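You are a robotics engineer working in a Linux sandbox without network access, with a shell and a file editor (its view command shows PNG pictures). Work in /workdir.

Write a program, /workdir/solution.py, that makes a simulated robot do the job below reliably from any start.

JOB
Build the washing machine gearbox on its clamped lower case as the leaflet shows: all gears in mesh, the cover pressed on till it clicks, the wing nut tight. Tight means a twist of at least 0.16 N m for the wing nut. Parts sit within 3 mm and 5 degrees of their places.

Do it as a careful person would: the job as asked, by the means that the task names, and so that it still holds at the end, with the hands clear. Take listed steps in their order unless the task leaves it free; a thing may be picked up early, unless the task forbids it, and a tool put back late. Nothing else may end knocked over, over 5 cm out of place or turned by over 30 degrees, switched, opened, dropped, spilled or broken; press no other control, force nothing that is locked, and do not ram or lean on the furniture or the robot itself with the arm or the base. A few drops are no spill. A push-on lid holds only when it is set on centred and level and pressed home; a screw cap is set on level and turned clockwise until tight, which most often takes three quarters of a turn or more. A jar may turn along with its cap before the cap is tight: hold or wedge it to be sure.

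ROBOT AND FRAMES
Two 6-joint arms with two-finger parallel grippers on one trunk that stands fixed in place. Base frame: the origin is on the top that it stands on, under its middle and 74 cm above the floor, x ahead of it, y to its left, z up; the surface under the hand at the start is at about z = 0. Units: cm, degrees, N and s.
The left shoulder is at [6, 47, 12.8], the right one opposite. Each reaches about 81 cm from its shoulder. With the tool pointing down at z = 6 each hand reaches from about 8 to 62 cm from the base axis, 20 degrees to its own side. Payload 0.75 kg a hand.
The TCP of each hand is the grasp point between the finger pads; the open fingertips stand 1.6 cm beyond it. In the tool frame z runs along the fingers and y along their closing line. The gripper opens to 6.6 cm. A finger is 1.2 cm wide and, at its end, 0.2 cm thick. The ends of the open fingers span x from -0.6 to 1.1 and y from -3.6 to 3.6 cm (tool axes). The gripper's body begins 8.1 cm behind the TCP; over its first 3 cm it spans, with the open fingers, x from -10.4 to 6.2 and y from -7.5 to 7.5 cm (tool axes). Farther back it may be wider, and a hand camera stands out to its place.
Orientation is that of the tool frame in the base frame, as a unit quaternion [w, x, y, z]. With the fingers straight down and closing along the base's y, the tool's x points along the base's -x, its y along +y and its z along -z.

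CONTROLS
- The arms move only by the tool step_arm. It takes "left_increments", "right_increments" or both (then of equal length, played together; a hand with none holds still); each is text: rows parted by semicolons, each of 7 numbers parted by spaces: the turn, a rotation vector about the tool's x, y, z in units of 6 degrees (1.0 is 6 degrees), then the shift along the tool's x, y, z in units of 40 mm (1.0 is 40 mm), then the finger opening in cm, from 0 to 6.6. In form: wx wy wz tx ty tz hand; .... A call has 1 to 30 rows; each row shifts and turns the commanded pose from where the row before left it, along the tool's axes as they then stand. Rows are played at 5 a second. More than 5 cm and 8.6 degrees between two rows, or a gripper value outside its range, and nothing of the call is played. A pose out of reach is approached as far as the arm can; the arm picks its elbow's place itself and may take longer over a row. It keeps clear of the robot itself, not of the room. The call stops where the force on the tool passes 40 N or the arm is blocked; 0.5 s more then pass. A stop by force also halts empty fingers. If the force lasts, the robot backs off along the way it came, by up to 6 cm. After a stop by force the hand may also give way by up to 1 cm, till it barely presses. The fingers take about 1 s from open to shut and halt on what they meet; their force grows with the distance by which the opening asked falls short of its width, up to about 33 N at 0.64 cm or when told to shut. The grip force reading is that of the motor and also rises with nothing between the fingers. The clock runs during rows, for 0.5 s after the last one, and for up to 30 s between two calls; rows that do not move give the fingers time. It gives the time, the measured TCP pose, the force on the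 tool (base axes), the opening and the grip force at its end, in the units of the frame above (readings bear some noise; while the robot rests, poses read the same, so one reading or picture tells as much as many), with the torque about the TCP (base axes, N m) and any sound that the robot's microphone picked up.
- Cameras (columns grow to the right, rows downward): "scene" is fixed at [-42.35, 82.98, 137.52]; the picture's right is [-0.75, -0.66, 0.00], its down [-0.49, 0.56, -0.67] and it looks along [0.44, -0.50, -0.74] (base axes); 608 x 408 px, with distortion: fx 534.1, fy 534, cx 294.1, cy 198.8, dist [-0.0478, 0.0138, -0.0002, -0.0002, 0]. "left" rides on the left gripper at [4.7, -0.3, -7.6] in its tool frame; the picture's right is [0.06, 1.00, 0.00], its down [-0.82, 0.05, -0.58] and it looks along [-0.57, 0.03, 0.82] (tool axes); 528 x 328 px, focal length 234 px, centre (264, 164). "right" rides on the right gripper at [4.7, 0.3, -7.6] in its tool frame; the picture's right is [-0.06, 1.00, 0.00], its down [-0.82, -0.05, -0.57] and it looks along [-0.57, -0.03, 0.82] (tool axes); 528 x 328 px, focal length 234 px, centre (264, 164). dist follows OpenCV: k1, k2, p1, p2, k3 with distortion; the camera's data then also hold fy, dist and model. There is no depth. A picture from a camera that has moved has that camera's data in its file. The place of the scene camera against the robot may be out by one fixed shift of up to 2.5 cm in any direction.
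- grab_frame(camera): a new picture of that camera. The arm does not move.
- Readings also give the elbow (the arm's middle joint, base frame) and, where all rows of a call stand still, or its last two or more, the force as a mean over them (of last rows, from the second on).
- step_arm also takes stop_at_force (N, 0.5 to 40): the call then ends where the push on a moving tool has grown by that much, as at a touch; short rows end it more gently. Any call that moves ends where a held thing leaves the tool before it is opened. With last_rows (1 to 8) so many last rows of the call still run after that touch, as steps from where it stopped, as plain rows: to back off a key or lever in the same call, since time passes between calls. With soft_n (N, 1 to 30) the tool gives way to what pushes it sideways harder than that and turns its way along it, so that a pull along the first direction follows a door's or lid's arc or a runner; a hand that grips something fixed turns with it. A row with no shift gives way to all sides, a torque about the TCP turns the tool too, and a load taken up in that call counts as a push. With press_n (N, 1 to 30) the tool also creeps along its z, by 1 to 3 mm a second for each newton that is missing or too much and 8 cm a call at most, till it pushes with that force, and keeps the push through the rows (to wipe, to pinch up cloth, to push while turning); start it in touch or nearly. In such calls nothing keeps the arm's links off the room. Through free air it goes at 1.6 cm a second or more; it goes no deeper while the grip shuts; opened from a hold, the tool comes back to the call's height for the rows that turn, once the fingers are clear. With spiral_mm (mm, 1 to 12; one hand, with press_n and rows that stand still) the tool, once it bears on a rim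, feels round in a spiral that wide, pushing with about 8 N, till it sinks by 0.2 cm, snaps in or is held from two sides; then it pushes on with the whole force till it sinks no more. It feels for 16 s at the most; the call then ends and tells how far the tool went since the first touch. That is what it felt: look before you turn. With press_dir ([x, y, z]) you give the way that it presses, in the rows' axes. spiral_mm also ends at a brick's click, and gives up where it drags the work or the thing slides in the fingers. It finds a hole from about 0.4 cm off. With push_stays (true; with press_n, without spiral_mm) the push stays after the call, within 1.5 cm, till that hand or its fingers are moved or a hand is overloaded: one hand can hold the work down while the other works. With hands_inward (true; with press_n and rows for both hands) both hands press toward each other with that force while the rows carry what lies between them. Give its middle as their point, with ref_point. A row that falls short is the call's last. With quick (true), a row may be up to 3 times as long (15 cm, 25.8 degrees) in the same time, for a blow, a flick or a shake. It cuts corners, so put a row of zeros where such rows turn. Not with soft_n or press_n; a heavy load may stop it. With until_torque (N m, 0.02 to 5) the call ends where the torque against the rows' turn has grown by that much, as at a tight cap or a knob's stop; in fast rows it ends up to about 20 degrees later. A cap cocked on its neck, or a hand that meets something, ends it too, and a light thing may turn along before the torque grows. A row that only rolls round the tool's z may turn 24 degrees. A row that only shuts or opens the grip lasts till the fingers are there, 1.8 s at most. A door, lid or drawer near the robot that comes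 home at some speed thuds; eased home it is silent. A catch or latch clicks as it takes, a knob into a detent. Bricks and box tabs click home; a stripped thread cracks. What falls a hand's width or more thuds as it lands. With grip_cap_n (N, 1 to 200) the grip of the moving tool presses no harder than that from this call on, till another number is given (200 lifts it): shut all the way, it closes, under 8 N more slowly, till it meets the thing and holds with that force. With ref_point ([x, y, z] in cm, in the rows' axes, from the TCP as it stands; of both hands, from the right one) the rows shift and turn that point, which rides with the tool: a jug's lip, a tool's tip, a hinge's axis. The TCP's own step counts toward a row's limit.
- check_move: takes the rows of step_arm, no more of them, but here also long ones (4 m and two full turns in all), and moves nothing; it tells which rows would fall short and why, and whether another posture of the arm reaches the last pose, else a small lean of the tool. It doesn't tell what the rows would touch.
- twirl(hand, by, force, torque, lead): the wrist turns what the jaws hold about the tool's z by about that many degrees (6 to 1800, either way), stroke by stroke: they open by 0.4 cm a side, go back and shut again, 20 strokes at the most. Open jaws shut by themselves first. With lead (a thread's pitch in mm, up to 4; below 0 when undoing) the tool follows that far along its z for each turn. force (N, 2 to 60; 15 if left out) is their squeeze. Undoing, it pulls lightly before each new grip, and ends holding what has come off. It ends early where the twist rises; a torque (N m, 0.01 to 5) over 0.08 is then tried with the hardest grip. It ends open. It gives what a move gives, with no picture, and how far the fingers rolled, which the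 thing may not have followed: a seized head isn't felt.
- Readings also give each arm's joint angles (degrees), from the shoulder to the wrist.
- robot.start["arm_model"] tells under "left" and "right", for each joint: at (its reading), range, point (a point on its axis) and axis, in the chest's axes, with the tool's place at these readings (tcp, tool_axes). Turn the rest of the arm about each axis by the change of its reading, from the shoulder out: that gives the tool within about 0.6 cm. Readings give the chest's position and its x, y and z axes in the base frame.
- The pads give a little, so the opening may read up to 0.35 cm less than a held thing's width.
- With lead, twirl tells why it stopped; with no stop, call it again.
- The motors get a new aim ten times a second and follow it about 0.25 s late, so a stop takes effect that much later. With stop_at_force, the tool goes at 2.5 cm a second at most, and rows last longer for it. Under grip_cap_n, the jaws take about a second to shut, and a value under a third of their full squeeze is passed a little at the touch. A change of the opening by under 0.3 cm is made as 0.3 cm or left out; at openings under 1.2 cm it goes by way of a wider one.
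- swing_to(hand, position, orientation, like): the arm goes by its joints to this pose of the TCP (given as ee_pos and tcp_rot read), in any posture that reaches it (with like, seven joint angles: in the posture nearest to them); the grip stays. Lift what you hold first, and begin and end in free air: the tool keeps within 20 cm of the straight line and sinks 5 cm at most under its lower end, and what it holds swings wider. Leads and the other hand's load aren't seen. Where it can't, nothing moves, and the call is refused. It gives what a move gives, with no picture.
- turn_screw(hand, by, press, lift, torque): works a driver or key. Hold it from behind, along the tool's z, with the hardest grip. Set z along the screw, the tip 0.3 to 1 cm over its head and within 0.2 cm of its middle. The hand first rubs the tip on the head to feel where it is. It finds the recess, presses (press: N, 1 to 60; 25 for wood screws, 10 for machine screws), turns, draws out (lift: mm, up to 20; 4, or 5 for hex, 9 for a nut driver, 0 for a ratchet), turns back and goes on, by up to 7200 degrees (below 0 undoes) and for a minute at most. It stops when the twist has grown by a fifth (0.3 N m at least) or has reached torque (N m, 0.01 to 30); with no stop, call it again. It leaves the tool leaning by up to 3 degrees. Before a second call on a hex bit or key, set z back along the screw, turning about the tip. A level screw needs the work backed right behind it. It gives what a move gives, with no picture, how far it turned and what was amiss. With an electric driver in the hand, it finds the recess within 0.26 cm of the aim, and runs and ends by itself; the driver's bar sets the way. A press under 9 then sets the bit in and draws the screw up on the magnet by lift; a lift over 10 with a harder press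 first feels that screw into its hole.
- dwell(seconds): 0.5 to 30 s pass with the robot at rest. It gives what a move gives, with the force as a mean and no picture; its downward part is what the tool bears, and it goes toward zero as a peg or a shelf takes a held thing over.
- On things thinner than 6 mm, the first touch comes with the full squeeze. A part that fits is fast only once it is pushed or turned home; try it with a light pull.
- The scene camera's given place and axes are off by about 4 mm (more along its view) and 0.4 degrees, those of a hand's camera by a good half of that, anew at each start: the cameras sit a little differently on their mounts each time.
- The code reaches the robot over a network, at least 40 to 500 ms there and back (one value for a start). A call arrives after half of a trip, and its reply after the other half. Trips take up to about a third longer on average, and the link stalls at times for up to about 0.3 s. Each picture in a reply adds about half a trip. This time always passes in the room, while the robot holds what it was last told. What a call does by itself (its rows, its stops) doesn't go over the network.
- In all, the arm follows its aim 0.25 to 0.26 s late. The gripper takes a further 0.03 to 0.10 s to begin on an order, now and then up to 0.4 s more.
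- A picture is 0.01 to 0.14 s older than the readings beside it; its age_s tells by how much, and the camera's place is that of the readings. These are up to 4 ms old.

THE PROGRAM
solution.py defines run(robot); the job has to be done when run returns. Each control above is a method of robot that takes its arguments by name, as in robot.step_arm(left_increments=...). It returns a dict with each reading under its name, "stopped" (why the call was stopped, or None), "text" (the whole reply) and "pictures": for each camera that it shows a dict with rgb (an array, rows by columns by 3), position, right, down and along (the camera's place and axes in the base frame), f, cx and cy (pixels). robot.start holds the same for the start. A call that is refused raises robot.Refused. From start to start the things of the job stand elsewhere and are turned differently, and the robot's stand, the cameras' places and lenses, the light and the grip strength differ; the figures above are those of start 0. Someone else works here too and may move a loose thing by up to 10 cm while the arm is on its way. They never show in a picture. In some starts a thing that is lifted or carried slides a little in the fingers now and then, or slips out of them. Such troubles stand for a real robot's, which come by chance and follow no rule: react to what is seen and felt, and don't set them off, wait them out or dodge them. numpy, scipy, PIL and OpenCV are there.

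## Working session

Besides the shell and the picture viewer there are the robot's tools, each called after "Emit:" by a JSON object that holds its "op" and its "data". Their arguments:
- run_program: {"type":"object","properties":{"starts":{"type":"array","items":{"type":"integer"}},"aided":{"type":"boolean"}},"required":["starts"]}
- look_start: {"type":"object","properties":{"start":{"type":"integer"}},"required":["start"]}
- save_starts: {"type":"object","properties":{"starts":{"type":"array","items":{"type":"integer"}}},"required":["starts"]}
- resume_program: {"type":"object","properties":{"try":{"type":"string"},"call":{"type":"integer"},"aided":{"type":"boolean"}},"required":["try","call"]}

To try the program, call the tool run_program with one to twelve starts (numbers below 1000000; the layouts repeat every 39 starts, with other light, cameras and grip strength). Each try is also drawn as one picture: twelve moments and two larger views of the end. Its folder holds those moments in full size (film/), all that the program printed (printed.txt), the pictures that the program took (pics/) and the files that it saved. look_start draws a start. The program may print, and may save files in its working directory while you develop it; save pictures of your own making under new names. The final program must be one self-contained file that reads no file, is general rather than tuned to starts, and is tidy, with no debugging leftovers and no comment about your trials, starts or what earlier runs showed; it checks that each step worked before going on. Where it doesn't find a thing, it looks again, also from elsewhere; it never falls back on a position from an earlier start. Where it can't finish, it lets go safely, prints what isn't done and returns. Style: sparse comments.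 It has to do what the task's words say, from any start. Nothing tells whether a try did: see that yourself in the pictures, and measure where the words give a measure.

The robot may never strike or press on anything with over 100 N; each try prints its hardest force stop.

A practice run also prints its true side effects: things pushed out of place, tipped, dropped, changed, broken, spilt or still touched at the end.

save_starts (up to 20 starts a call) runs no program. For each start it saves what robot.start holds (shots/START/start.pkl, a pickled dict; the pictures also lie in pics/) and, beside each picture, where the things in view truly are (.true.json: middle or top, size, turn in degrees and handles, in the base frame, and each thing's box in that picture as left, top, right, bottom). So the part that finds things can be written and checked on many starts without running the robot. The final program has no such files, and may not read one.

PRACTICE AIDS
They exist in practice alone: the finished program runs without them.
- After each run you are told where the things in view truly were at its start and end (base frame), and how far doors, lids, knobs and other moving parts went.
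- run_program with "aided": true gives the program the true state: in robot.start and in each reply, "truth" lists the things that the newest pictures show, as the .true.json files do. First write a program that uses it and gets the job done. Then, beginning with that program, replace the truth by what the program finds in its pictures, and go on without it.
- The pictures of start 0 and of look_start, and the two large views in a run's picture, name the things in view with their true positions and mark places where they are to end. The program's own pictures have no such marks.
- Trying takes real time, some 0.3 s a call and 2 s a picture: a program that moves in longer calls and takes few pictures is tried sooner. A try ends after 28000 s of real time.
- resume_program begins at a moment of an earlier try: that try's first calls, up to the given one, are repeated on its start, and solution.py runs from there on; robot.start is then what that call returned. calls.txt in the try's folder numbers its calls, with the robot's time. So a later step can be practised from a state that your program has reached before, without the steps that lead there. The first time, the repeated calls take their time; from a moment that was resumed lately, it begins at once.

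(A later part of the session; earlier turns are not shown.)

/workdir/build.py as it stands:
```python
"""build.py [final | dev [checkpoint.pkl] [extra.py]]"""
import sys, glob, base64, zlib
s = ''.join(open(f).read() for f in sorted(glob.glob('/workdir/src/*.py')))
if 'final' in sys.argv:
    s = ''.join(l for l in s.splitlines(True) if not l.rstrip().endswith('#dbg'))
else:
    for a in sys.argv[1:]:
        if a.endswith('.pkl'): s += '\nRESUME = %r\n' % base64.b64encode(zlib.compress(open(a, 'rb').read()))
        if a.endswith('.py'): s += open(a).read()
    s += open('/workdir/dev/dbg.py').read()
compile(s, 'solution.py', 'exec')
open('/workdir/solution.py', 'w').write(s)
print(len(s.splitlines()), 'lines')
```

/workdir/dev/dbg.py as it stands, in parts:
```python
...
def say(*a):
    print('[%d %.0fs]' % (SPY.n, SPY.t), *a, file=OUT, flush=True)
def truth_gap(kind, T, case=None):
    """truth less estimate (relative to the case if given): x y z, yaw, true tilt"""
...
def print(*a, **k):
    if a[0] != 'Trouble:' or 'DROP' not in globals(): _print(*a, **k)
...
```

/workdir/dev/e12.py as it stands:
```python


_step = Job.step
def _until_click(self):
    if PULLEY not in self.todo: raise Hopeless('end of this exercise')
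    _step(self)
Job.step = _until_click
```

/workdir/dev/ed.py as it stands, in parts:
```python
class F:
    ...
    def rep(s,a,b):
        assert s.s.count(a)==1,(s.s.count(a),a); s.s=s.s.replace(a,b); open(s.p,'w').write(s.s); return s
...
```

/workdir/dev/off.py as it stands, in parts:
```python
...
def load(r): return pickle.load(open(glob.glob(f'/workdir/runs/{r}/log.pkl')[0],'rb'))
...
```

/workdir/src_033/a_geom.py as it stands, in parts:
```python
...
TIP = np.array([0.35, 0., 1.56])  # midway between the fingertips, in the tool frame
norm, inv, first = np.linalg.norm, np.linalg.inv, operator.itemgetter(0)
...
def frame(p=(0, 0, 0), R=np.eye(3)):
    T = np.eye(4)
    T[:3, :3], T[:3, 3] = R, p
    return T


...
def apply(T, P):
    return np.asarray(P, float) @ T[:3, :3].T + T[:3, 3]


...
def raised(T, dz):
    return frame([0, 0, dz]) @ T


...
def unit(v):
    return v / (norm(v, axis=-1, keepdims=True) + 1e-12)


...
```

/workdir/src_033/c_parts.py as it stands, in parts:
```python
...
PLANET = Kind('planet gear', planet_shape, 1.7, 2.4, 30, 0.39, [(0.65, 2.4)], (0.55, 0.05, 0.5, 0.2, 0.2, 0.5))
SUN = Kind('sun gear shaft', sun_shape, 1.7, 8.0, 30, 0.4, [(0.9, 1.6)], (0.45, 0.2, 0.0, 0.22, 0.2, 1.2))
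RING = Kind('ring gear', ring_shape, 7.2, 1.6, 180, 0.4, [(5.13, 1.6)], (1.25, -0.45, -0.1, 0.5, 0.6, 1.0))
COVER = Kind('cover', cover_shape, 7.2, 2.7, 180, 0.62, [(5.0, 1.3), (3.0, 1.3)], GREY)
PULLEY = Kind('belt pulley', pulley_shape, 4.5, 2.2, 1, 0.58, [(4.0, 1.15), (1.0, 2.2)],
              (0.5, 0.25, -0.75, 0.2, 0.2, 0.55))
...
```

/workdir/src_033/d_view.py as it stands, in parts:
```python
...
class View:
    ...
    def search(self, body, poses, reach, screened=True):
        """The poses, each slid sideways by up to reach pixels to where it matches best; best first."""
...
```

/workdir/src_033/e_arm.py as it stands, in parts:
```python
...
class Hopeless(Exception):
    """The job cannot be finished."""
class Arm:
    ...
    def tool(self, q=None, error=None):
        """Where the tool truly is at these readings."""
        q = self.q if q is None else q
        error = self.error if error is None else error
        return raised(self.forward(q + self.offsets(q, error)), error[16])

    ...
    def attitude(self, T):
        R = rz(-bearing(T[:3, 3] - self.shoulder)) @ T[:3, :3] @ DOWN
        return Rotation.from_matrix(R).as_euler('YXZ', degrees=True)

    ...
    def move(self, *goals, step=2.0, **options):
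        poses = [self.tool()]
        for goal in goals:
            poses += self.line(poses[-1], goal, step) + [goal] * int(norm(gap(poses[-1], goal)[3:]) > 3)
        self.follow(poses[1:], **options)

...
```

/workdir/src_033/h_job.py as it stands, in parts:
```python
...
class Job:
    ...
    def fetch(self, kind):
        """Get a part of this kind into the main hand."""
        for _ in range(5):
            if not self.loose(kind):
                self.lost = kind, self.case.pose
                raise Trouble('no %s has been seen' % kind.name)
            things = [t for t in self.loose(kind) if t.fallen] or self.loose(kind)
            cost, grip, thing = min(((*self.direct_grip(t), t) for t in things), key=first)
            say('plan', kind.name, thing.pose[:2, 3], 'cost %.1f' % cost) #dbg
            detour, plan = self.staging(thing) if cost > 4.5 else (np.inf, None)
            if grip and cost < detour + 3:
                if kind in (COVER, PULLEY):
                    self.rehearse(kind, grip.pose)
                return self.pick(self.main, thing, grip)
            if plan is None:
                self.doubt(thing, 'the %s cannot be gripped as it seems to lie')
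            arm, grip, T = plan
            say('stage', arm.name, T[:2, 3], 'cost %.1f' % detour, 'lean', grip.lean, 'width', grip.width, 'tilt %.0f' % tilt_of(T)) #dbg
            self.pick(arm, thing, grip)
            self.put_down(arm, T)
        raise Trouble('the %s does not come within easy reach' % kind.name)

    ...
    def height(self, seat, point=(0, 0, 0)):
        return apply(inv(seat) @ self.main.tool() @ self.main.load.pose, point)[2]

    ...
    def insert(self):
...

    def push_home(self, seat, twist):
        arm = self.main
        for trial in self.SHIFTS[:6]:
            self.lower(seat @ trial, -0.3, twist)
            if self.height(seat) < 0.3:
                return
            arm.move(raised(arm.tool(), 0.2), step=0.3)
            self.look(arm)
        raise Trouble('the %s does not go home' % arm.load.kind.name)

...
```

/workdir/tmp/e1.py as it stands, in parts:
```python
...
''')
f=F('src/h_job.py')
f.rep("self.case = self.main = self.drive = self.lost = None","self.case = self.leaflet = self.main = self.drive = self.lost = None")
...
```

View /workdir/tmp/a.png

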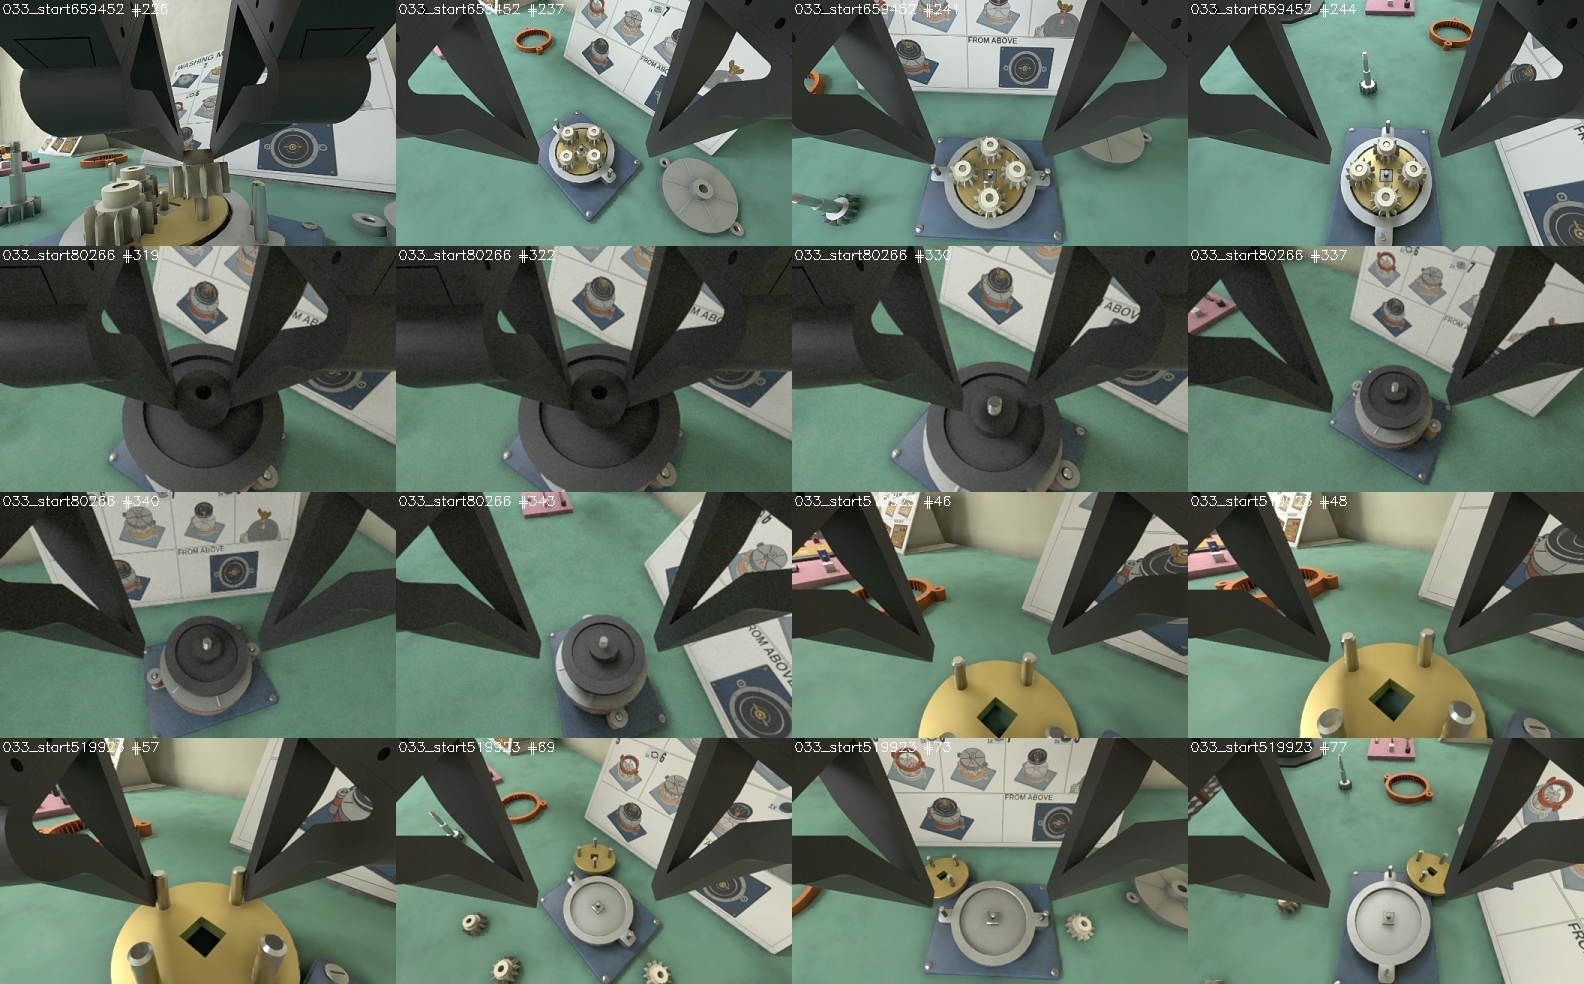

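```bash
cd /workdir; python3 - <<'E'
import glob,re
n=0;bad=[]
for f in sorted(glob.glob('runs/0[1-3]*/say.txt')):
    if int(f[5:8])<14: continue
    kind=q=None
    for l in open(f):
        if 'grasp' in l: kind=l.split('grasp')[1].split('miss')[0].strip(); q=l.split(' q ')[1].split(']')[0]
        m=re.search(r'lower -0.30 -> (\S+)',l)
        if m:
            n+=1
            if float(m[1])>0.3: bad.append((f.split('/')[1],kind,q,l.strip()[:110]))
print(n,len(bad))
for b in bad[:25]: print(*b)
E
python3 build.py; cat dev/e10.py
```

```text
600 24
014_start0 planet gear right [ 59.  18. 103.  -2.  57.  -4. [68 171s] lower -0.30 -> 0.95 [ 0.71 -0.27  0.21  0.12  0.06] [-8.7, -11.1, 12.2]
014_start0 planet gear right [62. 37. 73. -1. 69.  1. [113 255s] lower -0.30 -> 0.68 [ 0.64 -0.26 -0.15  0.12  0.11] [-4.0, -5.8, 11.8]
014_start1 planet gear right [79. 36. 74. -1. 71. 23. [122 306s] lower -0.30 -> 1.13 [ 0.91 -0.28  0.38 -0.07  0.09] [-6.8, -6.2, 14.0]
014_start2 planet gear right [72. 46. 55.  2. 81. -2. [135 353s] lower -0.30 -> 1.13 [ 0.89 -0.56 -0.32  0.19  0.07] [-2.5, -3.3, 5.4]
014_start2 planet gear right [50. 49. 53. -4. 57. 15. [229 553s] lower -0.30 -> 0.41 [ 0.12 -0.36  0.22 -0.03 -0.01] [-8.1, -10.3, 7.8]
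014_start3 cover right [ 14.  -3. 134.   1.  48.  24. [248 555s] lower -0.30 -> 0.37 [-0.19 -0.63  0.28  0.16  0.02] [-6.5, -7.2, 17.2]
014_start7 cover right [ 26.   4. 124.   1.  53.  -7. [309 672s] lower -0.30 -> 0.41 [-0.27 -0.2   0.67 -0.09 -0.01] [-2.4, -3.5, 14.7]
014_start9 ring gear right [ 61.  41.  66.   3.  74. -43. [226 483s] lower -0.30 -> 0.96 [ 0.85  0.71 -0.14 -0.01 -0.03] [-2.0, -1.1, 14.8]
014_start9 cover right [ 12.   5. 123.   3.  53. -13. [317 676s] lower -0.30 -> 0.52 [-0.79 -1.01 -0.2   0.18 -0.1 ] [-1.0, -3.7, 30.0]
015_start3 planet gear right [73. 49. 50.  2. 64. -2. [122 301s] lower -0.30 -> 0.75 [ 1.4  -0.52 -0.02  0.05  0.35] [-3.0, -4.5, 13.1]
017_start13 planet gear right [72. 52. 44.  3. 74. -2. [200 452s] lower -0.30 -> 0.34 [ 0.29  0.1  -0.07  0.05  0.07] [-7.4, -9.9, 2.1]
017_start2 planet gear right [ 72.   4. 125.   2.  53.  -5. [168 440s] lower -0.30 -> 0.35 [ 0.44  0.09  0.37 -0.03  0.07] [3.0, 3.9, 18.0]
017_start2 planet gear right [ 72.   4. 125.   2.  53.  -5. [170 446s] lower -0.30 -> 0.34 [ 0.23  0.18  0.47 -0.1  -0.03] [-9.6, -8.9, 6.5]
017_start2 planet gear right [ 72.   4. 125.   2.  53.  -5. [172 452s] lower -0.30 -> 0.33 [ 0.35 -0.12  0.47  0.08 -0.  ] [-8.4, -9.5, 7.8]
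019_start7 planet gear right [ 67.  13. 111.   2.  58.   5. [112 307s] lower -0.30 -> 1.38 [ 1.9  -0.64  0.29  0.17  0.44] [0.0, -0.7, 15.9]
019_start7 planet gear right [ 67.  13. 111.   2.  58.   5. [114 314s] lower -0.30 -> 1.27 [ 1.66 -0.71 -0.02  0.07  0.43] [1.1, 0.9, 17.8]
019_start7 planet gear right [ 67.  13. 111.   2.  58.   5. [116 320s] lower -0.30 -> 1.27 [ 1.42 -0.63 -0.03  0.21  0.34] [-2.2, -3.3, 11.6]
021_start8 cover right [ 84.  -9. 142.   2.  58.   8. [445 1072s] lower -0.30 -> 0.36 [0.39 0.03 0.44 0.1  0.05] [-4.0, -7.1, 6.4]
021_start8 cover right [ 84.  -9. 142.   2.  58.   8. [447 1078s] lower -0.30 -> 0.36 [ 0.33  0.12  0.43 -0.05  0.05] [-3.9, -6.3, 6.6]
021_start8 cover right [ 84.  -9. 142.   2.  58.   8. [449 1083s] lower -0.30 -> 0.36 [ 0.02 -0.22  0.25  0.2  -0.03] [-7.5, -10.9, 5.6]
021_start8 cover right [ 84.  -9. 142.   2.  58.   8. [451 1089s] lower -0.30 -> 0.36 [0.42 0.18 0.44 0.04 0.15] [-0.2, -2.7, 8.5]
021_start8 cover right [ 84.  -9. 142.   2.  58.   8. [453 1094s] lower -0.30 -> 0.35 [-0.02  0.03  0.5   0.04 -0.06] [-5.5, -8.2, 2.0]
021_start8 cover right [ 84.  -9. 142.   2.  58.   8. [455 1100s] lower -0.30 -> 0.36 [ 0.2  -0.09  0.52  0.16  0.09] [-4.4, -9.5, 7.2]
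022_start41 planet gear right [50. 49. 53. -4. 56. 15. [179 447s] lower -0.30 -> 0.63 [ 0.03 -0.94  0.13  0.18 -0.04] [-5.0, -6.8, 3.6]
2141 lines


_step = Job.step
def _until_click(self):
    if self.clicked(): raise Hopeless('end of this exercise')
    _step(self)
Job.step = _until_click
```

```bash
cd /workdir; cat > dev/e13.py <<'E'


_step = Job.step
def _until_sun(self):
    if PLANET not in self.todo: raise Hopeless('end of this exercise')
    _step(self)
Job.step = _until_sun
E
python3 build.py dev/e13.py
```

```text
2148 lines
```

Emit:
{"op": "run_program", "data": {"starts": [659452], "aided": true}}

```text
start 659452: the program ran to its end; ended at 399 s after 186 calls; force stops 0; side effects: none; picture: runs/034_start659452/film.png
truly, at the start (base frame, cm): planet carrier middle [44.9, 16.6, 1.6], turned 95.0 degrees; planet gear middle [19.8, -10.4, 1.2], turned -31.0 degrees; planet gear middle [11.4, 18.1, 1.2], turned 34.0 degrees; planet gear middle [15.4, 2.2, 1.2], turned 160.0 degrees; planet gear middle [47.2, 2.5, 1.2], turned 26.0 degrees; sun gear shaft middle [34.5, 11.7, 4.0], turned 57.0 degrees; ring gear middle [53.7, 32.2, 0.8], turned -108.0 degrees; belt pulley middle [20.5, -31.3, 1.1], turned 173.0 degrees; gearbox cover middle [47.3, -23.4, 1.4], turned -96.0 degrees; wing nut middle [36.7, -40.8, 1.1], turned -121.0 degrees; white relay middle [37.7, 46.7, 1.9], turned -90.0 degrees; buzzer middle [42.7, 45.5, 1.8], turned -90.0 degrees; leaflet middle [64.8, -1.2, 13.3], turned -90.0 degrees; control card middle [42.7, 51.0, 2.5], turned -90.0 degrees; ceramic fuse middle [32.7, 52.5, 2.1], turned -90.0 degrees; rectifier module middle [37.7, 53.0, 2.1], turned -90.0 degrees
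truly, at the end (base frame, cm): planet carrier middle [38.7, -6.0, 3.8], turned 1.0 degrees; planet gear middle [38.7, -3.0, 4.2], turned -64.0 degrees; planet gear middle [38.8, -9.0, 4.2], turned -27.0 degrees; planet gear middle [41.7, -6.0, 4.2], turned 156.0 degrees; planet gear middle [35.7, -6.0, 4.2], turned 34.0 degrees; sun gear shaft middle [34.5, 11.7, 4.0], turned 57.0 degrees; ring gear middle [53.7, 32.2, 0.8], turned -108.0 degrees; belt pulley middle [20.5, -31.3, 1.1], turned 173.0 degrees; gearbox cover middle [47.3, -23.4, 1.4], turned -96.0 degrees; wing nut middle [36.7, -40.8, 1.1], turned -121.0 degrees; buzzer middle [42.7, 45.5, 1.8], turned -90.0 degrees; white relay middle [37.7, 46.7, 1.9], turned -90.0 degrees; control card middle [42.7, 51.0, 2.5], turned -90.0 degrees; rectifier module middle [37.7, 53.0, 2.1], turned -90.0 degrees; pink parts block middle [37.7, 52.5, 1.2], turned -90.0 degrees; ceramic fuse middle [32.7, 52.5, 2.1], turned -90.0 degrees
Giving up: end of this exercise
Not done: fitting the sun gear shaft, fitting the ring gear, fitting the cover, fitting the belt pulley, fitting the wing nut, pressing the cover home, tightening the wing nut
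wall 330 cpu 68 pics 52
```

```bash
cd /workdir; cp tmp/solution_033.py solution.py; tail -32 runs/034_start659452*/say.txt | cut -c1-190; ls runs/034_start659452*/ | grep ck
```

```text
[101 243s] lower -0.30 -> 0.05 [ 0.21 -0.16  0.48  0.02  0.02] [2.0, 2.9, 7.0]
[105 248s] seated planet gear 0.72 [-0.16  0.38 -3.95 -0.02  0.04  0.03] {T [ 0.36 -0.44 -0.01] yaw 9 tilt 0/0.1 foot 3.0}
[105 248s] ==== checkpoint planet gear
[105 248s] plan planet gear [15.01  2.35] cost 0.1
[113 263s] grasp planet gear right miss [-0.   -0.02 -0.03] q [79. 36. 75. -1. 71. 23.] {T [ 0.41 -0.16  0.  ] yaw 14 tilt 0/0.0 foot 0.0}
[114 264s] width 1.61
[116 267s] held 0.74 [-0.12 -0.19 -0.29  0.01 -0.02 -0.04] {T [ 0.44 -0.12  0.06] yaw 14 tilt 0/0.3 foot 1.5}
[119 273s] line up [ 0.06 -0.06  0.46] {T [ 0.32 -0.48 -0.1 ] yaw 14 tilt 1/0.1 foot 6.1}
[122 277s] line up [0.09 0.03 0.07] {T [ 0.28 -0.47 -0.12] yaw 14 tilt 1/0.3 foot 5.7}
[126 287s] lower 1.70 -> 1.54 [-0.02  0.01  0.38 -0.07  0.07] [4.5, 3.5, 1.6]
[127 291s] lower -0.30 -> 0.01 [ 0.06 -0.08  0.34  0.    0.03] [3.1, 4.8, 10.7]
[131 296s] seated planet gear 0.73 [-0.07  0.68  6.44 -0.02  0.02  0.04] {T [ 0.28 -0.44 -0.04] yaw -10 tilt 0/0.2 foot 3.0}
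[131 296s] ==== checkpoint planet gear
[131 296s] plan planet gear [46.85  3.09] cost 4.0
[141 313s] grasp planet gear right miss [0.03 0.03 0.05] q [49. 50. 51.  3. 56. -9.] {T [ 0.36 -0.57  0.  ] yaw 14 tilt 0/0.0 foot 0.0}
[142 314s] width 1.60
[144 316s] held 0.76 [-0.27 -0.13  0.31 -0.   -0.04  0.02] {T [ 0.38 -0.57  0.01] yaw 13 tilt 0/0.4 foot 1.4}
[147 322s] line up [-0.05  0.07  0.61] {T [ 0.36 -0.44  0.02] yaw 14 tilt 0/0.2 foot 6.3}
[151 328s] line up [-0.01 -0.03 -0.1 ] {T [ 0.33 -0.42  0.01] yaw 14 tilt 0/0.1 foot 5.6}
[152 332s] lower 1.70 -> 1.77 [-0.06  0.    0.28 -0.07  0.  ] [2.5, 2.5, -3.0]
[153 336s] lower -0.30 -> 0.01 [ 0.56 -0.45  0.06  0.11  0.04] [5.4, 5.3, 0.6]
[157 341s] seated planet gear 0.72 [-0.15  0.01  4.07 -0.    0.02  0.01] {T [ 0.33 -0.46  0.  ] yaw -13 tilt 0/0.3 foot 3.0}
[157 341s] ==== checkpoint planet gear
[157 341s] plan planet gear [10.79 18.16] cost 4.0
[165 356s] grasp planet gear right miss [-0.02  0.05  0.07] q [86. 52. 47. -4. 58.  7.] {T [0.6  0.01 0.  ] yaw 14 tilt 0/0.0 foot 0.0}
[166 357s] width 1.58
[168 360s] held 0.78 [ 1.05  0.02  2.79 -0.    0.29  0.06] {T [ 0.63 -0.02  0.11] yaw 14 tilt 1/1.3 foot 1.8}
[171 367s] line up [0.05 0.05 0.56] {T [ 0.33 -0.43 -0.1 ] yaw 14 tilt 0/0.4 foot 6.2}
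[175 373s] line up [-0.05 -0.08 -0.06] {T [ 0.3  -0.41 -0.05] yaw 14 tilt 0/0.1 foot 5.6}
[180 384s] lower 1.70 -> 1.62 [ 0.09 -0.17  0.15 -0.02  0.04] [-2.3, -3.1, 0.3]
[181 389s] lower -0.30 -> 0.15 [ 0.53 -0.12  0.18  0.    0.09] [-5.2, -7.8, 5.3]
[185 393s] seated planet gear 0.76 [-0.09  0.24  2.84  0.01  0.01  0.08] {T [ 0.35 -0.48 -0.04] yaw -13 tilt 0/0.2 foot 3.0}
ck_105.pkl
ck_131.pkl
ck_157.pkl
ck_30.pkl
ck_78.pkl
```

```bash
cd /workdir; cat > dev/e14.py <<'E'


_lower = Job.lower
SKEW = [0.5]
def _skewed(self, seat, lift, twist, *a):
    if lift == -0.3 and SKEW:
        seat = frame(SKEW.pop() * unit((seat[:3, 3] - self.main.shoulder) * [1, 1, 0])) @ seat
    _lower(self, seat, lift, twist, *a)
Job.lower = _skewed
_look = Job.look
def _told(self, arm):
    view = _look(self, arm)
    if arm.load: say('  look', arm.attitude(arm.tool()), apply(arm.tool(), TIP), truth_gap(arm.load.kind, arm.tool() @ arm.load.pose))
    return view
Job.look = _told
E
python3 build.py runs/034_start659452/ck_157.pkl dev/e13.py dev/e14.py
```

```text
2165 lines
```

Emit:
{"op": "resume_program", "data": {"try": "034_start659452", "call": 157, "aided": true}}

```text
start 659452: the program ran to its end; ended at 497 s after 64 calls; force stops 0; side effects: none; picture: runs/035_start659452/film.png
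truly, at the start (base frame, cm): planet carrier middle [44.9, 16.6, 1.6], turned 95.0 degrees; planet gear middle [19.8, -10.4, 1.2], turned -31.0 degrees; planet gear middle [11.4, 18.1, 1.2], turned 34.0 degrees; planet gear middle [15.4, 2.2, 1.2], turned 160.0 degrees; planet gear middle [47.2, 2.5, 1.2], turned 26.0 degrees; sun gear shaft middle [34.5, 11.7, 4.0], turned 57.0 degrees; ring gear middle [53.7, 32.2, 0.8], turned -108.0 degrees; belt pulley middle [20.5, -31.3, 1.1], turned 173.0 degrees; gearbox cover middle [47.3, -23.4, 1.4], turned -96.0 degrees; wing nut middle [36.7, -40.8, 1.1], turned -121.0 degrees; white relay middle [37.7, 46.7, 1.9], turned -90.0 degrees; buzzer middle [42.7, 45.5, 1.8], turned -90.0 degrees; leaflet middle [64.8, -1.2, 13.3], turned -90.0 degrees; control card middle [42.7, 51.0, 2.5], turned -90.0 degrees; ceramic fuse middle [32.7, 52.5, 2.1], turned -90.0 degrees; rectifier module middle [37.7, 53.0, 2.1], turned -90.0 degrees
truly, at the end (base frame, cm): planet carrier middle [38.7, -6.0, 3.8], turned 0.0 degrees; planet gear middle [38.7, -2.9, 4.2], turned -64.0 degrees; planet gear middle [38.7, -9.0, 4.2], turned 0.0 degrees; planet gear middle [41.8, -6.0, 4.2], turned 156.0 degrees; planet gear middle [35.7, -6.0, 4.2], turned 34.0 degrees; sun gear shaft middle [34.5, 11.7, 4.0], turned 57.0 degrees; ring gear middle [53.7, 32.2, 0.8], turned -108.0 degrees; belt pulley middle [20.5, -31.3, 1.1], turned 173.0 degrees; gearbox cover middle [47.3, -23.4, 1.4], turned -96.0 degrees; wing nut middle [36.7, -40.8, 1.1], turned -121.0 degrees; buzzer middle [42.7, 45.5, 1.8], turned -90.0 degrees; white relay middle [37.7, 46.7, 1.9], turned -90.0 degrees; control card middle [42.7, 51.0, 2.5], turned -90.0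 degrees; rectifier module middle [37.7, 53.0, 2.1], turned -90.0 degrees; pink parts block middle [37.7, 52.5, 1.2], turned -90.0 degrees; ceramic fuse middle [32.7, 52.5, 2.1], turned -90.0 degrees
Trouble: a pose is beyond the right arm
Trouble: a pose is beyond the right arm
Trouble: a pose is beyond the right arm
Giving up: end of this exercise
Not done: fitting the sun gear shaft, fitting the ring gear, fitting the cover, fitting the belt pulley, fitting the wing nut, pressing the cover home, tightening the wing nut
wall 200 cpu 53 pics 17
```

```bash
cd /workdir; cp tmp/solution_033.py solution.py; tail -32 runs/035_*/say.txt | cut -c1-170
```

```text
[157 0s] ==== checkpoint planet gear
[157 0s] plan planet gear [10.79 18.16] cost 4.0
[165 355s] grasp planet gear right miss [-0.05 -0.02  0.04] q [86. 52. 48. -4. 57.  7.] {T [0.6  0.02 0.  ] yaw 14 tilt 0/0.0 foot 0.0}
[166 357s] width 1.67
[168 359s]   look [-23.81  -2.02  -5.12] [10.82 18.07  3.34] {T [ 0.58 -0.03  0.04] yaw 13 tilt 0/0.6 foot 1.3}
[168 359s] held 0.76 [ 0.24  0.29  0.44 -0.01  0.04 -0.06] {T [ 0.58 -0.03  0.04] yaw 13 tilt 0/0.6 foot 1.3}
[171 367s]   look [-23.95  -2.15  -4.  ] [38.48 -8.5   8.5 ] {T [ 0.27 -0.44 -0.12] yaw 13 tilt 0/0.1 foot 6.3}
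[171 367s] line up [0.11 0.05 0.69] {T [ 0.25 -0.44 -0.12] yaw 14 tilt 0/0.1 foot 6.3}
[173 369s]   look [-23.94  -1.88  -3.66] [38.34 -8.5   7.88] {T [ 0.32 -0.43 -0.11] yaw 14 tilt 0/0.1 foot 5.7}
[173 369s] line up [-0.04  0.05  0.07] {T [ 0.31 -0.43 -0.11] yaw 14 tilt 0/0.1 foot 5.7}
[177 379s] lower 1.70 -> 1.98 [ 0.32  0.18  0.18 -0.03  0.05] [1.2, 0.1, -1.1]
[178 384s] lower -0.30 -> 1.54 [ 2.75 -0.08  0.18  0.07  0.84] [4.3, 2.9, 8.7]
[180 386s] slid [-32.03  -0.2   -0.8    0.    -1.33   0.42]
[180 386s]   look [-26.53  -1.69  -3.17] [39.27 -7.7   6.74] {T [ 0.25 -0.45 -0.07] yaw 10 tilt 30/29.4 foot 3.8}
[180 386s] TROUBLE a pose is beyond the right arm
[182 389s] TROUBLE a pose is beyond the right arm
[184 392s] TROUBLE a pose is beyond the right arm
[194 414s] seated planet gear 0.33 [  0.68  -0.74 -31.82  -0.03  -0.01  -0.21] {T [ 0.74 -0.02  1.69] yaw 9 tilt 38/0.7 foot 3.5}
[197 421s] examine [38.42 -5.5   3.  ] 0.75 [38.48 -8.51  4.9 ] {T [ 0.24 -0.55  0.05] yaw 8 tilt 38/37.8 foot 3.5}
[197 421s] ==== checkpoint planet gear
[197 421s] plan planet gear [38.48 -8.51] cost 5.0
[205 464s] grasp planet gear right miss [-0.06 -0.02  0.05] q [ 49.  51.  38.  -1. 106.   2.] {T [ 0.3  -0.52 -0.18] yaw 8 tilt 38/38.0 foot 3.5}
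[206 466s] width 1.67
[208 468s]   look [14.56  0.1  -2.57] [39.02 -7.78  7.83] {T [ 0.33 -0.42 -0.22] yaw 8 tilt 36/35.9 foot 4.6}
[208 468s] held 0.70 [ 1.23  2.05 -0.19 -0.09  0.07 -0.01] {T [ 0.33 -0.42 -0.22] yaw 8 tilt 36/35.9 foot 4.6}
[211 473s]   look [-21.61  -1.25  -3.8 ] [38.4  -8.4   8.54] {T [ 0.3  -0.48 -0.02] yaw 13 tilt 1/0.6 foot 6.4}
[211 473s] line up [0.1  0.2  0.85] {T [ 0.28 -0.48 -0.03] yaw 13 tilt 1/0.6 foot 6.4}
[213 476s]   look [-21.44  -1.19  -3.78] [38.39 -8.53  7.73] {T [ 0.31 -0.44 -0.11] yaw 13 tilt 1/0.4 foot 5.6}
[213 476s] line up [0.04 0.08 0.03] {T [ 0.32 -0.45 -0.11] yaw 13 tilt 1/0.4 foot 5.6}
[215 482s] lower 1.70 -> 1.84 [ 0.21  0.21  0.16 -0.01  0.03] [4.4, 5.0, -0.9]
[216 487s] lower -0.30 -> 0.14 [ 0.19  0.24 -0.12 -0.05  0.03] [2.8, 2.6, 0.1]
[220 491s] seated planet gear 0.76 [-0.33  0.04  0.13  0.   -0.03  0.07] {T [ 0.23 -0.48 -0.  ] yaw 14 tilt 0/0.1 foot 3.0}
```

```bash
cd /workdir; python3 - <<'E'
import sys; sys.path.insert(0,'/workdir/dev')
from ed import F
F('src/h_job.py').rep("""    def push_home(self, seat, twist):
""","""    def push_home(self, seat, twist):
        \"\"\"A part that wedges tips in the fingers; drawn back onto the seat's axis, it rights itself.\"\"\"
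""").rep("arm.move(raised(arm.tool(), 0.2), step=0.3)","arm.move(raised(seat, self.height(seat) + 0.2) @ inv(arm.load.pose), step=0.3)")
E
python3 build.py runs/034_start659452/ck_157.pkl dev/e13.py dev/e14.py
```

```text
2166 lines
```

Emit:
{"op": "resume_program", "data": {"try": "034_start659452", "call": 157, "aided": true}}

```text
start 659452: the program ran to its end; ended at 410 s after 33 calls; force stops 0; side effects: none; picture: runs/036_start659452/film.png
truly, at the start (base frame, cm): planet carrier middle [44.9, 16.6, 1.6], turned 95.0 degrees; planet gear middle [19.8, -10.4, 1.2], turned -31.0 degrees; planet gear middle [11.4, 18.1, 1.2], turned 34.0 degrees; planet gear middle [15.4, 2.2, 1.2], turned 160.0 degrees; planet gear middle [47.2, 2.5, 1.2], turned 26.0 degrees; sun gear shaft middle [34.5, 11.7, 4.0], turned 57.0 degrees; ring gear middle [53.7, 32.2, 0.8], turned -108.0 degrees; belt pulley middle [20.5, -31.3, 1.1], turned 173.0 degrees; gearbox cover middle [47.3, -23.4, 1.4], turned -96.0 degrees; wing nut middle [36.7, -40.8, 1.1], turned -121.0 degrees; white relay middle [37.7, 46.7, 1.9], turned -90.0 degrees; buzzer middle [42.7, 45.5, 1.8], turned -90.0 degrees; leaflet middle [64.8, -1.2, 13.3], turned -90.0 degrees; control card middle [42.7, 51.0, 2.5], turned -90.0 degrees; ceramic fuse middle [32.7, 52.5, 2.1], turned -90.0 degrees; rectifier module middle [37.7, 53.0, 2.1], turned -90.0 degrees
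truly, at the end (base frame, cm): planet carrier middle [38.7, -6.0, 3.8], turned 2.0 degrees; planet gear middle [38.6, -3.0, 4.2], turned -63.0 degrees; planet gear middle [38.8, -9.0, 4.2], turned 1.0 degrees; planet gear middle [41.7, -5.9, 4.2], turned 157.0 degrees; planet gear middle [35.7, -6.1, 4.2], turned 36.0 degrees; sun gear shaft middle [34.5, 11.7, 4.0], turned 57.0 degrees; ring gear middle [53.7, 32.2, 0.8], turned -108.0 degrees; belt pulley middle [20.5, -31.3, 1.1], turned 173.0 degrees; gearbox cover middle [47.3, -23.4, 1.4], turned -96.0 degrees; wing nut middle [36.7, -40.8, 1.1], turned -121.0 degrees; buzzer middle [42.7, 45.5, 1.8], turned -90.0 degrees; white relay middle [37.7, 46.7, 1.9], turned -90.0 degrees; control card middle [42.7, 51.0, 2.5], turned -90.0 degrees; rectifier module middle [37.7, 53.0, 2.1], turned -90.0 degrees; pink parts block middle [37.7, 52.5, 1.2], turned -90.0 degrees; ceramic fuse middle [32.7, 52.5, 2.1], turned -90.0 degrees
Giving up: end of this exercise
Not done: fitting the sun gear shaft, fitting the ring gear, fitting the cover, fitting the belt pulley, fitting the wing nut, pressing the cover home, tightening the wing nut
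wall 86 cpu 6 pics 8
```

```bash
cd /workdir; cp tmp/solution_033.py solution.py; tail -n +10 runs/036_*/say.txt | cut -c1-170
```

```text
[176 374s] line up [0.02 0.08 0.03] {T [ 0.34 -0.46 -0.07] yaw 13 tilt 0/0.2 foot 5.7}
[181 386s] lower 1.70 -> 1.82 [ 0.1   0.07  0.17 -0.04 -0.03] [1.0, 1.1, -0.4]
[182 391s] lower -0.30 -> 1.56 [2.09 0.29 0.   0.06 0.42] [-1.3, -3.3, 13.5]
[184 393s] slid [-2.    1.3   4.86 -0.04 -0.18 -0.01]
[184 393s]   look [-23.69  -1.58  -3.91] [38.48 -8.56  6.7 ] {T [ 0.28 -0.4  -0.02] yaw 15 tilt 2/2.3 foot 4.6}
[185 398s] lower -0.30 -> 0.05 [ 0.5  -0.26  0.08 -0.04  0.08] [-2.7, -3.7, 3.5]
[189 403s] seated planet gear 0.73 [-0.38  0.04  0.85  0.02  0.04  0.14] {T [ 0.33 -0.48  0.06] yaw 15 tilt 0/0.5 foot 3.0}
```

```bash
cd /workdir; cat > dev/e15.py <<'E'


_lower = Job.lower
SKEW = {PLANET: 0.8, SUN: 0.7, RING: 0.4, COVER: 0.4, PULLEY: 0.5}
def _skewed(self, seat, lift, twist, *a):
    if lift == -0.3:
        seat = frame(SKEW.pop(self.main.load.kind, 0) * unit((seat[:3, 3] - self.main.shoulder) * [1, 1, 0])) @ seat
    _lower(self, seat, lift, twist, *a)
Job.lower = _skewed
E
python3 build.py runs/034_start659452/ck_157.pkl dev/e12.py dev/e15.py
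```

```text
2160 lines
```

Emit:
{"op": "resume_program", "data": {"try": "034_start659452", "call": 157, "aided": true}}

```text
start 659452: the program ran to its end; ended at 866 s after 249 calls; force stops 0; side effects: none; picture: runs/037_start659452/film.png
truly, at the start (base frame, cm): planet carrier middle [44.9, 16.6, 1.6], turned 95.0 degrees; planet gear middle [19.8, -10.4, 1.2], turned -31.0 degrees; planet gear middle [11.4, 18.1, 1.2], turned 34.0 degrees; planet gear middle [15.4, 2.2, 1.2], turned 160.0 degrees; planet gear middle [47.2, 2.5, 1.2], turned 26.0 degrees; sun gear shaft middle [34.5, 11.7, 4.0], turned 57.0 degrees; ring gear middle [53.7, 32.2, 0.8], turned -108.0 degrees; belt pulley middle [20.5, -31.3, 1.1], turned 173.0 degrees; gearbox cover middle [47.3, -23.4, 1.4], turned -96.0 degrees; wing nut middle [36.7, -40.8, 1.1], turned -121.0 degrees; white relay middle [37.7, 46.7, 1.9], turned -90.0 degrees; buzzer middle [42.7, 45.5, 1.8], turned -90.0 degrees; leaflet middle [64.8, -1.2, 13.3], turned -90.0 degrees; control card middle [42.7, 51.0, 2.5], turned -90.0 degrees; ceramic fuse middle [32.7, 52.5, 2.1], turned -90.0 degrees; rectifier module middle [37.7, 53.0, 2.1], turned -90.0 degrees
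truly, at the end (base frame, cm): planet carrier middle [38.7, -6.0, 3.8], turned 0.0 degrees; ring gear middle [38.7, -6.0, 3.8], turned -90.0 degrees; belt pulley middle [38.6, -6.0, 8.7], turned 128.0 degrees; gearbox cover middle [38.7, -6.0, 6.0], turned -90.0 degrees; wing nut middle [36.7, -40.8, 1.1], turned -121.0 degrees; buzzer middle [42.7, 45.5, 1.8], turned -90.0 degrees; white relay middle [37.7, 46.7, 1.9], turned -90.0 degrees; control card middle [42.7, 51.0, 2.5], turned -90.0 degrees; rectifier module middle [37.7, 53.0, 2.1], turned -90.0 degrees; pink parts block middle [37.7, 52.5, 1.2], turned -90.0 degrees; ceramic fuse middle [32.7, 52.5, 2.1], turned -90.0 degrees; black film capacitor middle [42.7, 58.0, 2.5], turned -90.0 degrees; blue can capacitor middle [37.7, 58.7, 2.4], turned -90.0 degrees
Trouble: the fingers did not close on the planet gear as they should
Giving up: end of this exercise
Not done: fitting the wing nut, tightening the wing nut
wall 517 cpu 81 pics 67
```

```bash
cd /workdir; cp tmp/solution_033.py solution.py; grep "====\|lower -0.30\|TROUBLE\|seated\|slid\|TEXT" runs/037_*/say.txt | cut -c1-150
```

```text
[157 0s] ==== checkpoint planet gear
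[167 359s] TROUBLE the fingers did not close on the planet gear as they should
[175 379s] ==== checkpoint planet gear
[210 450s] slid [-0.11  0.86 -9.62 -0.04 -0.04  0.02]
[216 465s] lower -0.30 -> 1.41 [ 1.3   0.09 -0.01 -0.03  0.12] [-5.6, -6.9, 14.9]
[218 468s] slid [ -6.45  -1.48 -12.58   0.05  -0.4    0.14]
[219 474s] lower -0.30 -> 0.01 [ 0.43 -0.05  0.69 -0.06  0.07] [3.2, 2.9, 7.3]
[223 478s] seated planet gear 0.71 [-0.59 -0.35 -0.47 -0.02 -0.03  0.03] {T [ 0.22 -0.47 -0.01] yaw 13 tilt 0/0.2 foot 3.0}
[223 478s] ==== checkpoint sun gear shaft
[268 576s] lower -0.30 -> 0.14 [-0.24 -0.16  0.29  0.06 -0.16] [-3.9, -5.2, 10.5]
[272 582s] seated sun gear shaft 0.64 [ 0.12  0.05  2.93  0.02  0.   -0.06] {T [ 0.31 -0.49 -0.01] yaw 2 tilt 0/0.2 foot 3.0}
[272 582s] ==== checkpoint ring gear
[325 700s] lower -0.30 -> 0.03 [ 0.16  0.47  0.26 -0.29  0.23] [-0.9, -1.0, -1.5]
[329 704s] seated ring gear 0.79 [ 0.08  0.05  0.12 -0.02 -0.01  0.07] {T [ 0.3  -0.47 -0.01] yaw -1 tilt 0/0.1 foot 3.0}
[329 704s] ==== checkpoint cover
[361 774s] lower -0.30 -> 0.12 [-0.09  0.17  0.18 -0.31  0.23] [-10.0, -15.4, 5.5]
[365 779s] seated cover 0.87 [ 0.14  0.19 -0.55  0.01 -0.04  0.16] {T [ 0.29 -0.5   0.15] yaw -1 tilt 0/0.0 foot 4.8}
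[373 794s] TEXT None ['heard: snap']
[376 800s] ==== checkpoint belt pulley
[401 854s] lower -0.30 -> 0.18 [-0.35  0.12  0.5   0.04 -0.38] [-8.8, -10.2, -5.9]
[405 859s] seated belt pulley 0.90 [ 0.02  0.03  1.36 -0.01 -0.04  0.02] {T [ 0.24 -0.5   0.01] yaw 0 tilt 0/0.5 foot 7.6}
```

```bash
cd /workdir; head -22 runs/037_*/say.txt | cut -c1-170; python3 - <<'E'
import glob,re,collections
st=collections.defaultdict(lambda:[0,0,0])
for f in sorted(glob.glob('runs/0[1-3]*/say.txt')):
    if not 16<int(f[5:8])<35: continue
    key=None
    for l in open(f):
        m=re.search(r'plan planet gear .* cost (\S+)',l)
        if m: c=float(m[1]); key='<1' if c<1 else '<3.5' if c<3.5 else '<4.5' if c<=4.5 else '>4.5'
        elif ' plan ' in l or 'checkpoint' in l: key=None
        if ' stage ' in l and key: key='stage'
        if key:
            if 'grasp' in l: st[key][0]+=1
            if 'did not close' in l: st[key][1]+=1
            m=re.search(r'lower -0.30 -> (\S+)',l)
            if m and float(m[1])>0.5: st[key][2]+=1
print(dict(st))
E
```

```text
[157 0s] ==== checkpoint planet gear
[157 0s] plan planet gear [10.79 18.16] cost 4.0
[166 357s] grasp planet gear right miss [-0.03 -0.    0.11] q [86. 52. 48. -4. 57.  7.] {T [0.6  0.01 0.  ] yaw 14 tilt 0/0.0 foot 0.0}
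[167 359s] width 0.00
[167 359s] TROUBLE the fingers did not close on the planet gear as they should
[175 379s] ==== checkpoint planet gear
[175 379s] plan planet gear [10.93 18.78] cost 4.8
[175 379s] stage left [17.   1.5] cost 0.6 lean 0 width 1.77 tilt 0
[183 400s] grasp planet gear left miss [ 0.02  0.09 -0.09] q [-81.   0. 129.  -1.  48.   2.] {T [ 0.6  -0.26 -0.26] yaw 15 tilt 0/0.9 foot 0.0}
[184 402s] width 1.61
[186 404s] held 0.65 [-0.09  0.22 -0.48 -0.   -0.02 -0.03] {T [ 0.6  -0.27 -0.19] yaw -15 tilt 0/1.2 foot 1.4}
[194 416s] plan planet gear [16.98  1.42] cost 0.0
[204 440s] grasp planet gear right miss [-0.01  0.02 -0.06] q [ 77.  35.  76.  -1.  70. -10.] {T [ 0.3  -0.21  0.  ] yaw 14 tilt 0/0.0 foot 0.0}
[205 442s] width 1.67
[207 444s] held 0.70 [ 0.04 -0.35  0.03  0.02  0.01 -0.01] {T [ 0.37 -0.14  0.01] yaw 14 tilt 0/0.3 foot 1.6}
[210 450s] slid [-0.11  0.86 -9.62 -0.04 -0.04  0.02]
[210 450s] line up [-0.11 -0.01  0.52] {T [ 0.33 -0.46 -0.22] yaw 14 tilt 0/0.9 foot 6.1}
[212 453s] line up [ 0.1   0.08 -0.14] {T [ 0.23 -0.46 -0.14] yaw 13 tilt 1/0.2 foot 5.5}
[215 461s] lower 1.70 -> 1.65 [-0.15  0.07 -0.01 -0.03 -0.08] [-3.2, -4.4, -2.1]
[216 465s] lower -0.30 -> 1.41 [ 1.3   0.09 -0.01 -0.03  0.12] [-5.6, -6.9, 14.9]
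[218 468s] slid [ -6.45  -1.48 -12.58   0.05  -0.4    0.14]
[219 474s] lower -0.30 -> 0.01 [ 0.43 -0.05  0.69 -0.06  0.07] [3.2, 2.9, 7.3]
{'<1': [294, 10, 3], 'stage': [39, 0, 0], '<3.5': [33, 2, 0], '<4.5': [14, 1, 1], '>4.5': [5, 0, 0]}
```

```bash
cd /workdir; python3 - <<'E'
import glob,re,collections
after=[];mid=[]
for f in sorted(glob.glob('runs/0[1-3]*/say.txt')):
    if not 16<int(f[5:8]): continue
    staged=False
    for l in open(f):
        m=re.search(r'plan (.*) \[.* cost (\S+)',l)
        if m:
            if staged: after.append((float(m[2]),m[1]))
            if 3.5<float(m[2])<=4.5: mid.append((f.split('/')[1][4:],l.split('plan')[1].strip(),staged))
            staged=False
        if ' stage ' in l: staged='tilt 0' in l
        if 'TROUBLE' in l: staged=False
print(len(after),sorted(after)[::-1][:12]); print(len(mid)); [print(m) for m in mid if 'planet gear' not in m[1]]
E
```

```text
145 [(2.2, 'sun gear shaft'), (2.2, 'sun gear shaft'), (1.7, 'planet carrier'), (1.6, 'ring gear'), (1.6, 'ring gear'), (1.6, 'planet carrier'), (1.6, 'planet carrier'), (1.6, 'planet carrier'), (1.5, 'ring gear'), (1.2, 'planet carrier'), (1.1, 'planet gear'), (1.0, 'wing nut')]
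51
('start1', '', False)
('start1', '', False)
('start10', '', False)
('start14', '', False)
('start2', '', False)
('start4', 'ring gear [47.94  5.66] cost 4.5', False)
('start9', '', False)
('start10', '', False)
('start14', '', False)
('start16', '', False)
('start16', '', False)
('start16', 'sun gear shaft [26.28 14.08] cost 4.1', False)
('start17', '', False)
('start3', 'sun gear shaft [15.01 14.93] cost 4.3', False)
('start7', 'ring gear [ 35.24 -10.86] cost 4.0', False)
('start8', '', False)
('start16', '', False)
('start16', '', False)
('start16', 'sun gear shaft [26.23 14.1 ] cost 4.1', False)
('start17', '', False)
('start17', 'ring gear [ 36.64 -10.17] cost 3.9', False)
('start18', 'sun gear shaft [30.44 11.61] cost 4.1', False)
('start43', 'ring gear [47.94  5.73] cost 4.5', False)
('start7', '', False)
('start8', '', False)
('start8', 'ring gear [ 31.97 -10.2 ] cost 4.2', False)
('start40', '', False)
('start40', '', False)
('start41', '', False)
('start48', '', False)
('start49', '', False)
('start53', '', False)
('start82', 'ring gear [47.85  5.75] cost 4.5', False)
('start86', '', False)
('start22', 'wing nut [34.97 -4.56] cost 4.3', False)
('start26', 'belt pulley [ 12.28 -34.34] cost 4.1', False)
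('start26', 'belt pulley [ 12.01 -34.34] cost 4.1', False)
('start104', 'belt pulley [ 12.6  -34.11] cost 4.0', False)
('start14', '', False)
('start22', 'wing nut [35.02 -4.54] cost 4.2', False)
('start26', 'belt pulley [ 12.56 -34.08] cost 3.8', False)
('start60', 'ring gear [37.49 12.65] cost 4.5', False)
('start61', 'wing nut [35.05 -4.57] cost 4.3', False)
('start65', 'belt pulley [ 12.54 -34.09] cost 3.9', False)
('start70', '', False)
('start26', 'belt pulley [ 12.56 -34.08] cost 3.8', False)
('start659452', '', False)
('start659452', '', False)
('start659452', '', False)
('start659452', '', False)
('start659452', '', False)
```

```bash
cd /workdir; sed -i 's/self.staging(thing) if cost > 4.5 else/self.staging(thing) if cost > 3.5 else/' src/h_job.py; python3 build.py final; diff tmp/solution_033.py solution.py; grep -n "dbg\|truth\|say(\|note(\|open(" solution.py; awk 'length>120' solution.py; md5sum solution.py; cp solution.py tmp/solution_038.py; rm -rf src_038; cp -r src src_038
python3 - <<'E'
import random,glob
used={int(d.split('start')[-1].split('_')[0]) for d in glob.glob('/workdir/runs/*start*')}
out=[]
while len(out)<12:
    s=random.randrange(200,999999)
    if s not in used and s%39 not in [o%39 for o in out]+[38, 15, 34, 14, 4, 1, 32, 12, 37, 17, 9, 27]: out.append(s)
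print(out,[o%39 for o in out])
E
```

```text
2030 lines
1743c1743
<             detour, plan = self.staging(thing) if cost > 4.5 else (np.inf, None)
---
>             detour, plan = self.staging(thing) if cost > 3.5 else (np.inf, None)
1834a1835
>         """A part that wedges tips in the fingers; drawn back onto the seat's axis, it rights itself."""
1840c1841
<             arm.move(raised(arm.tool(), 0.2), step=0.3)
---
>             arm.move(raised(seat, self.height(seat) + 0.2) @ inv(arm.load.pose), step=0.3)
3e8e874ad2562d8923aeda1d6b87e87d  solution.py
[864655, 512613, 256510, 49507, 609066, 934698, 710632, 363014, 82028, 361912, 128123, 803951] [25, 36, 7, 16, 3, 24, 13, 2, 11, 31, 8, 5]
```

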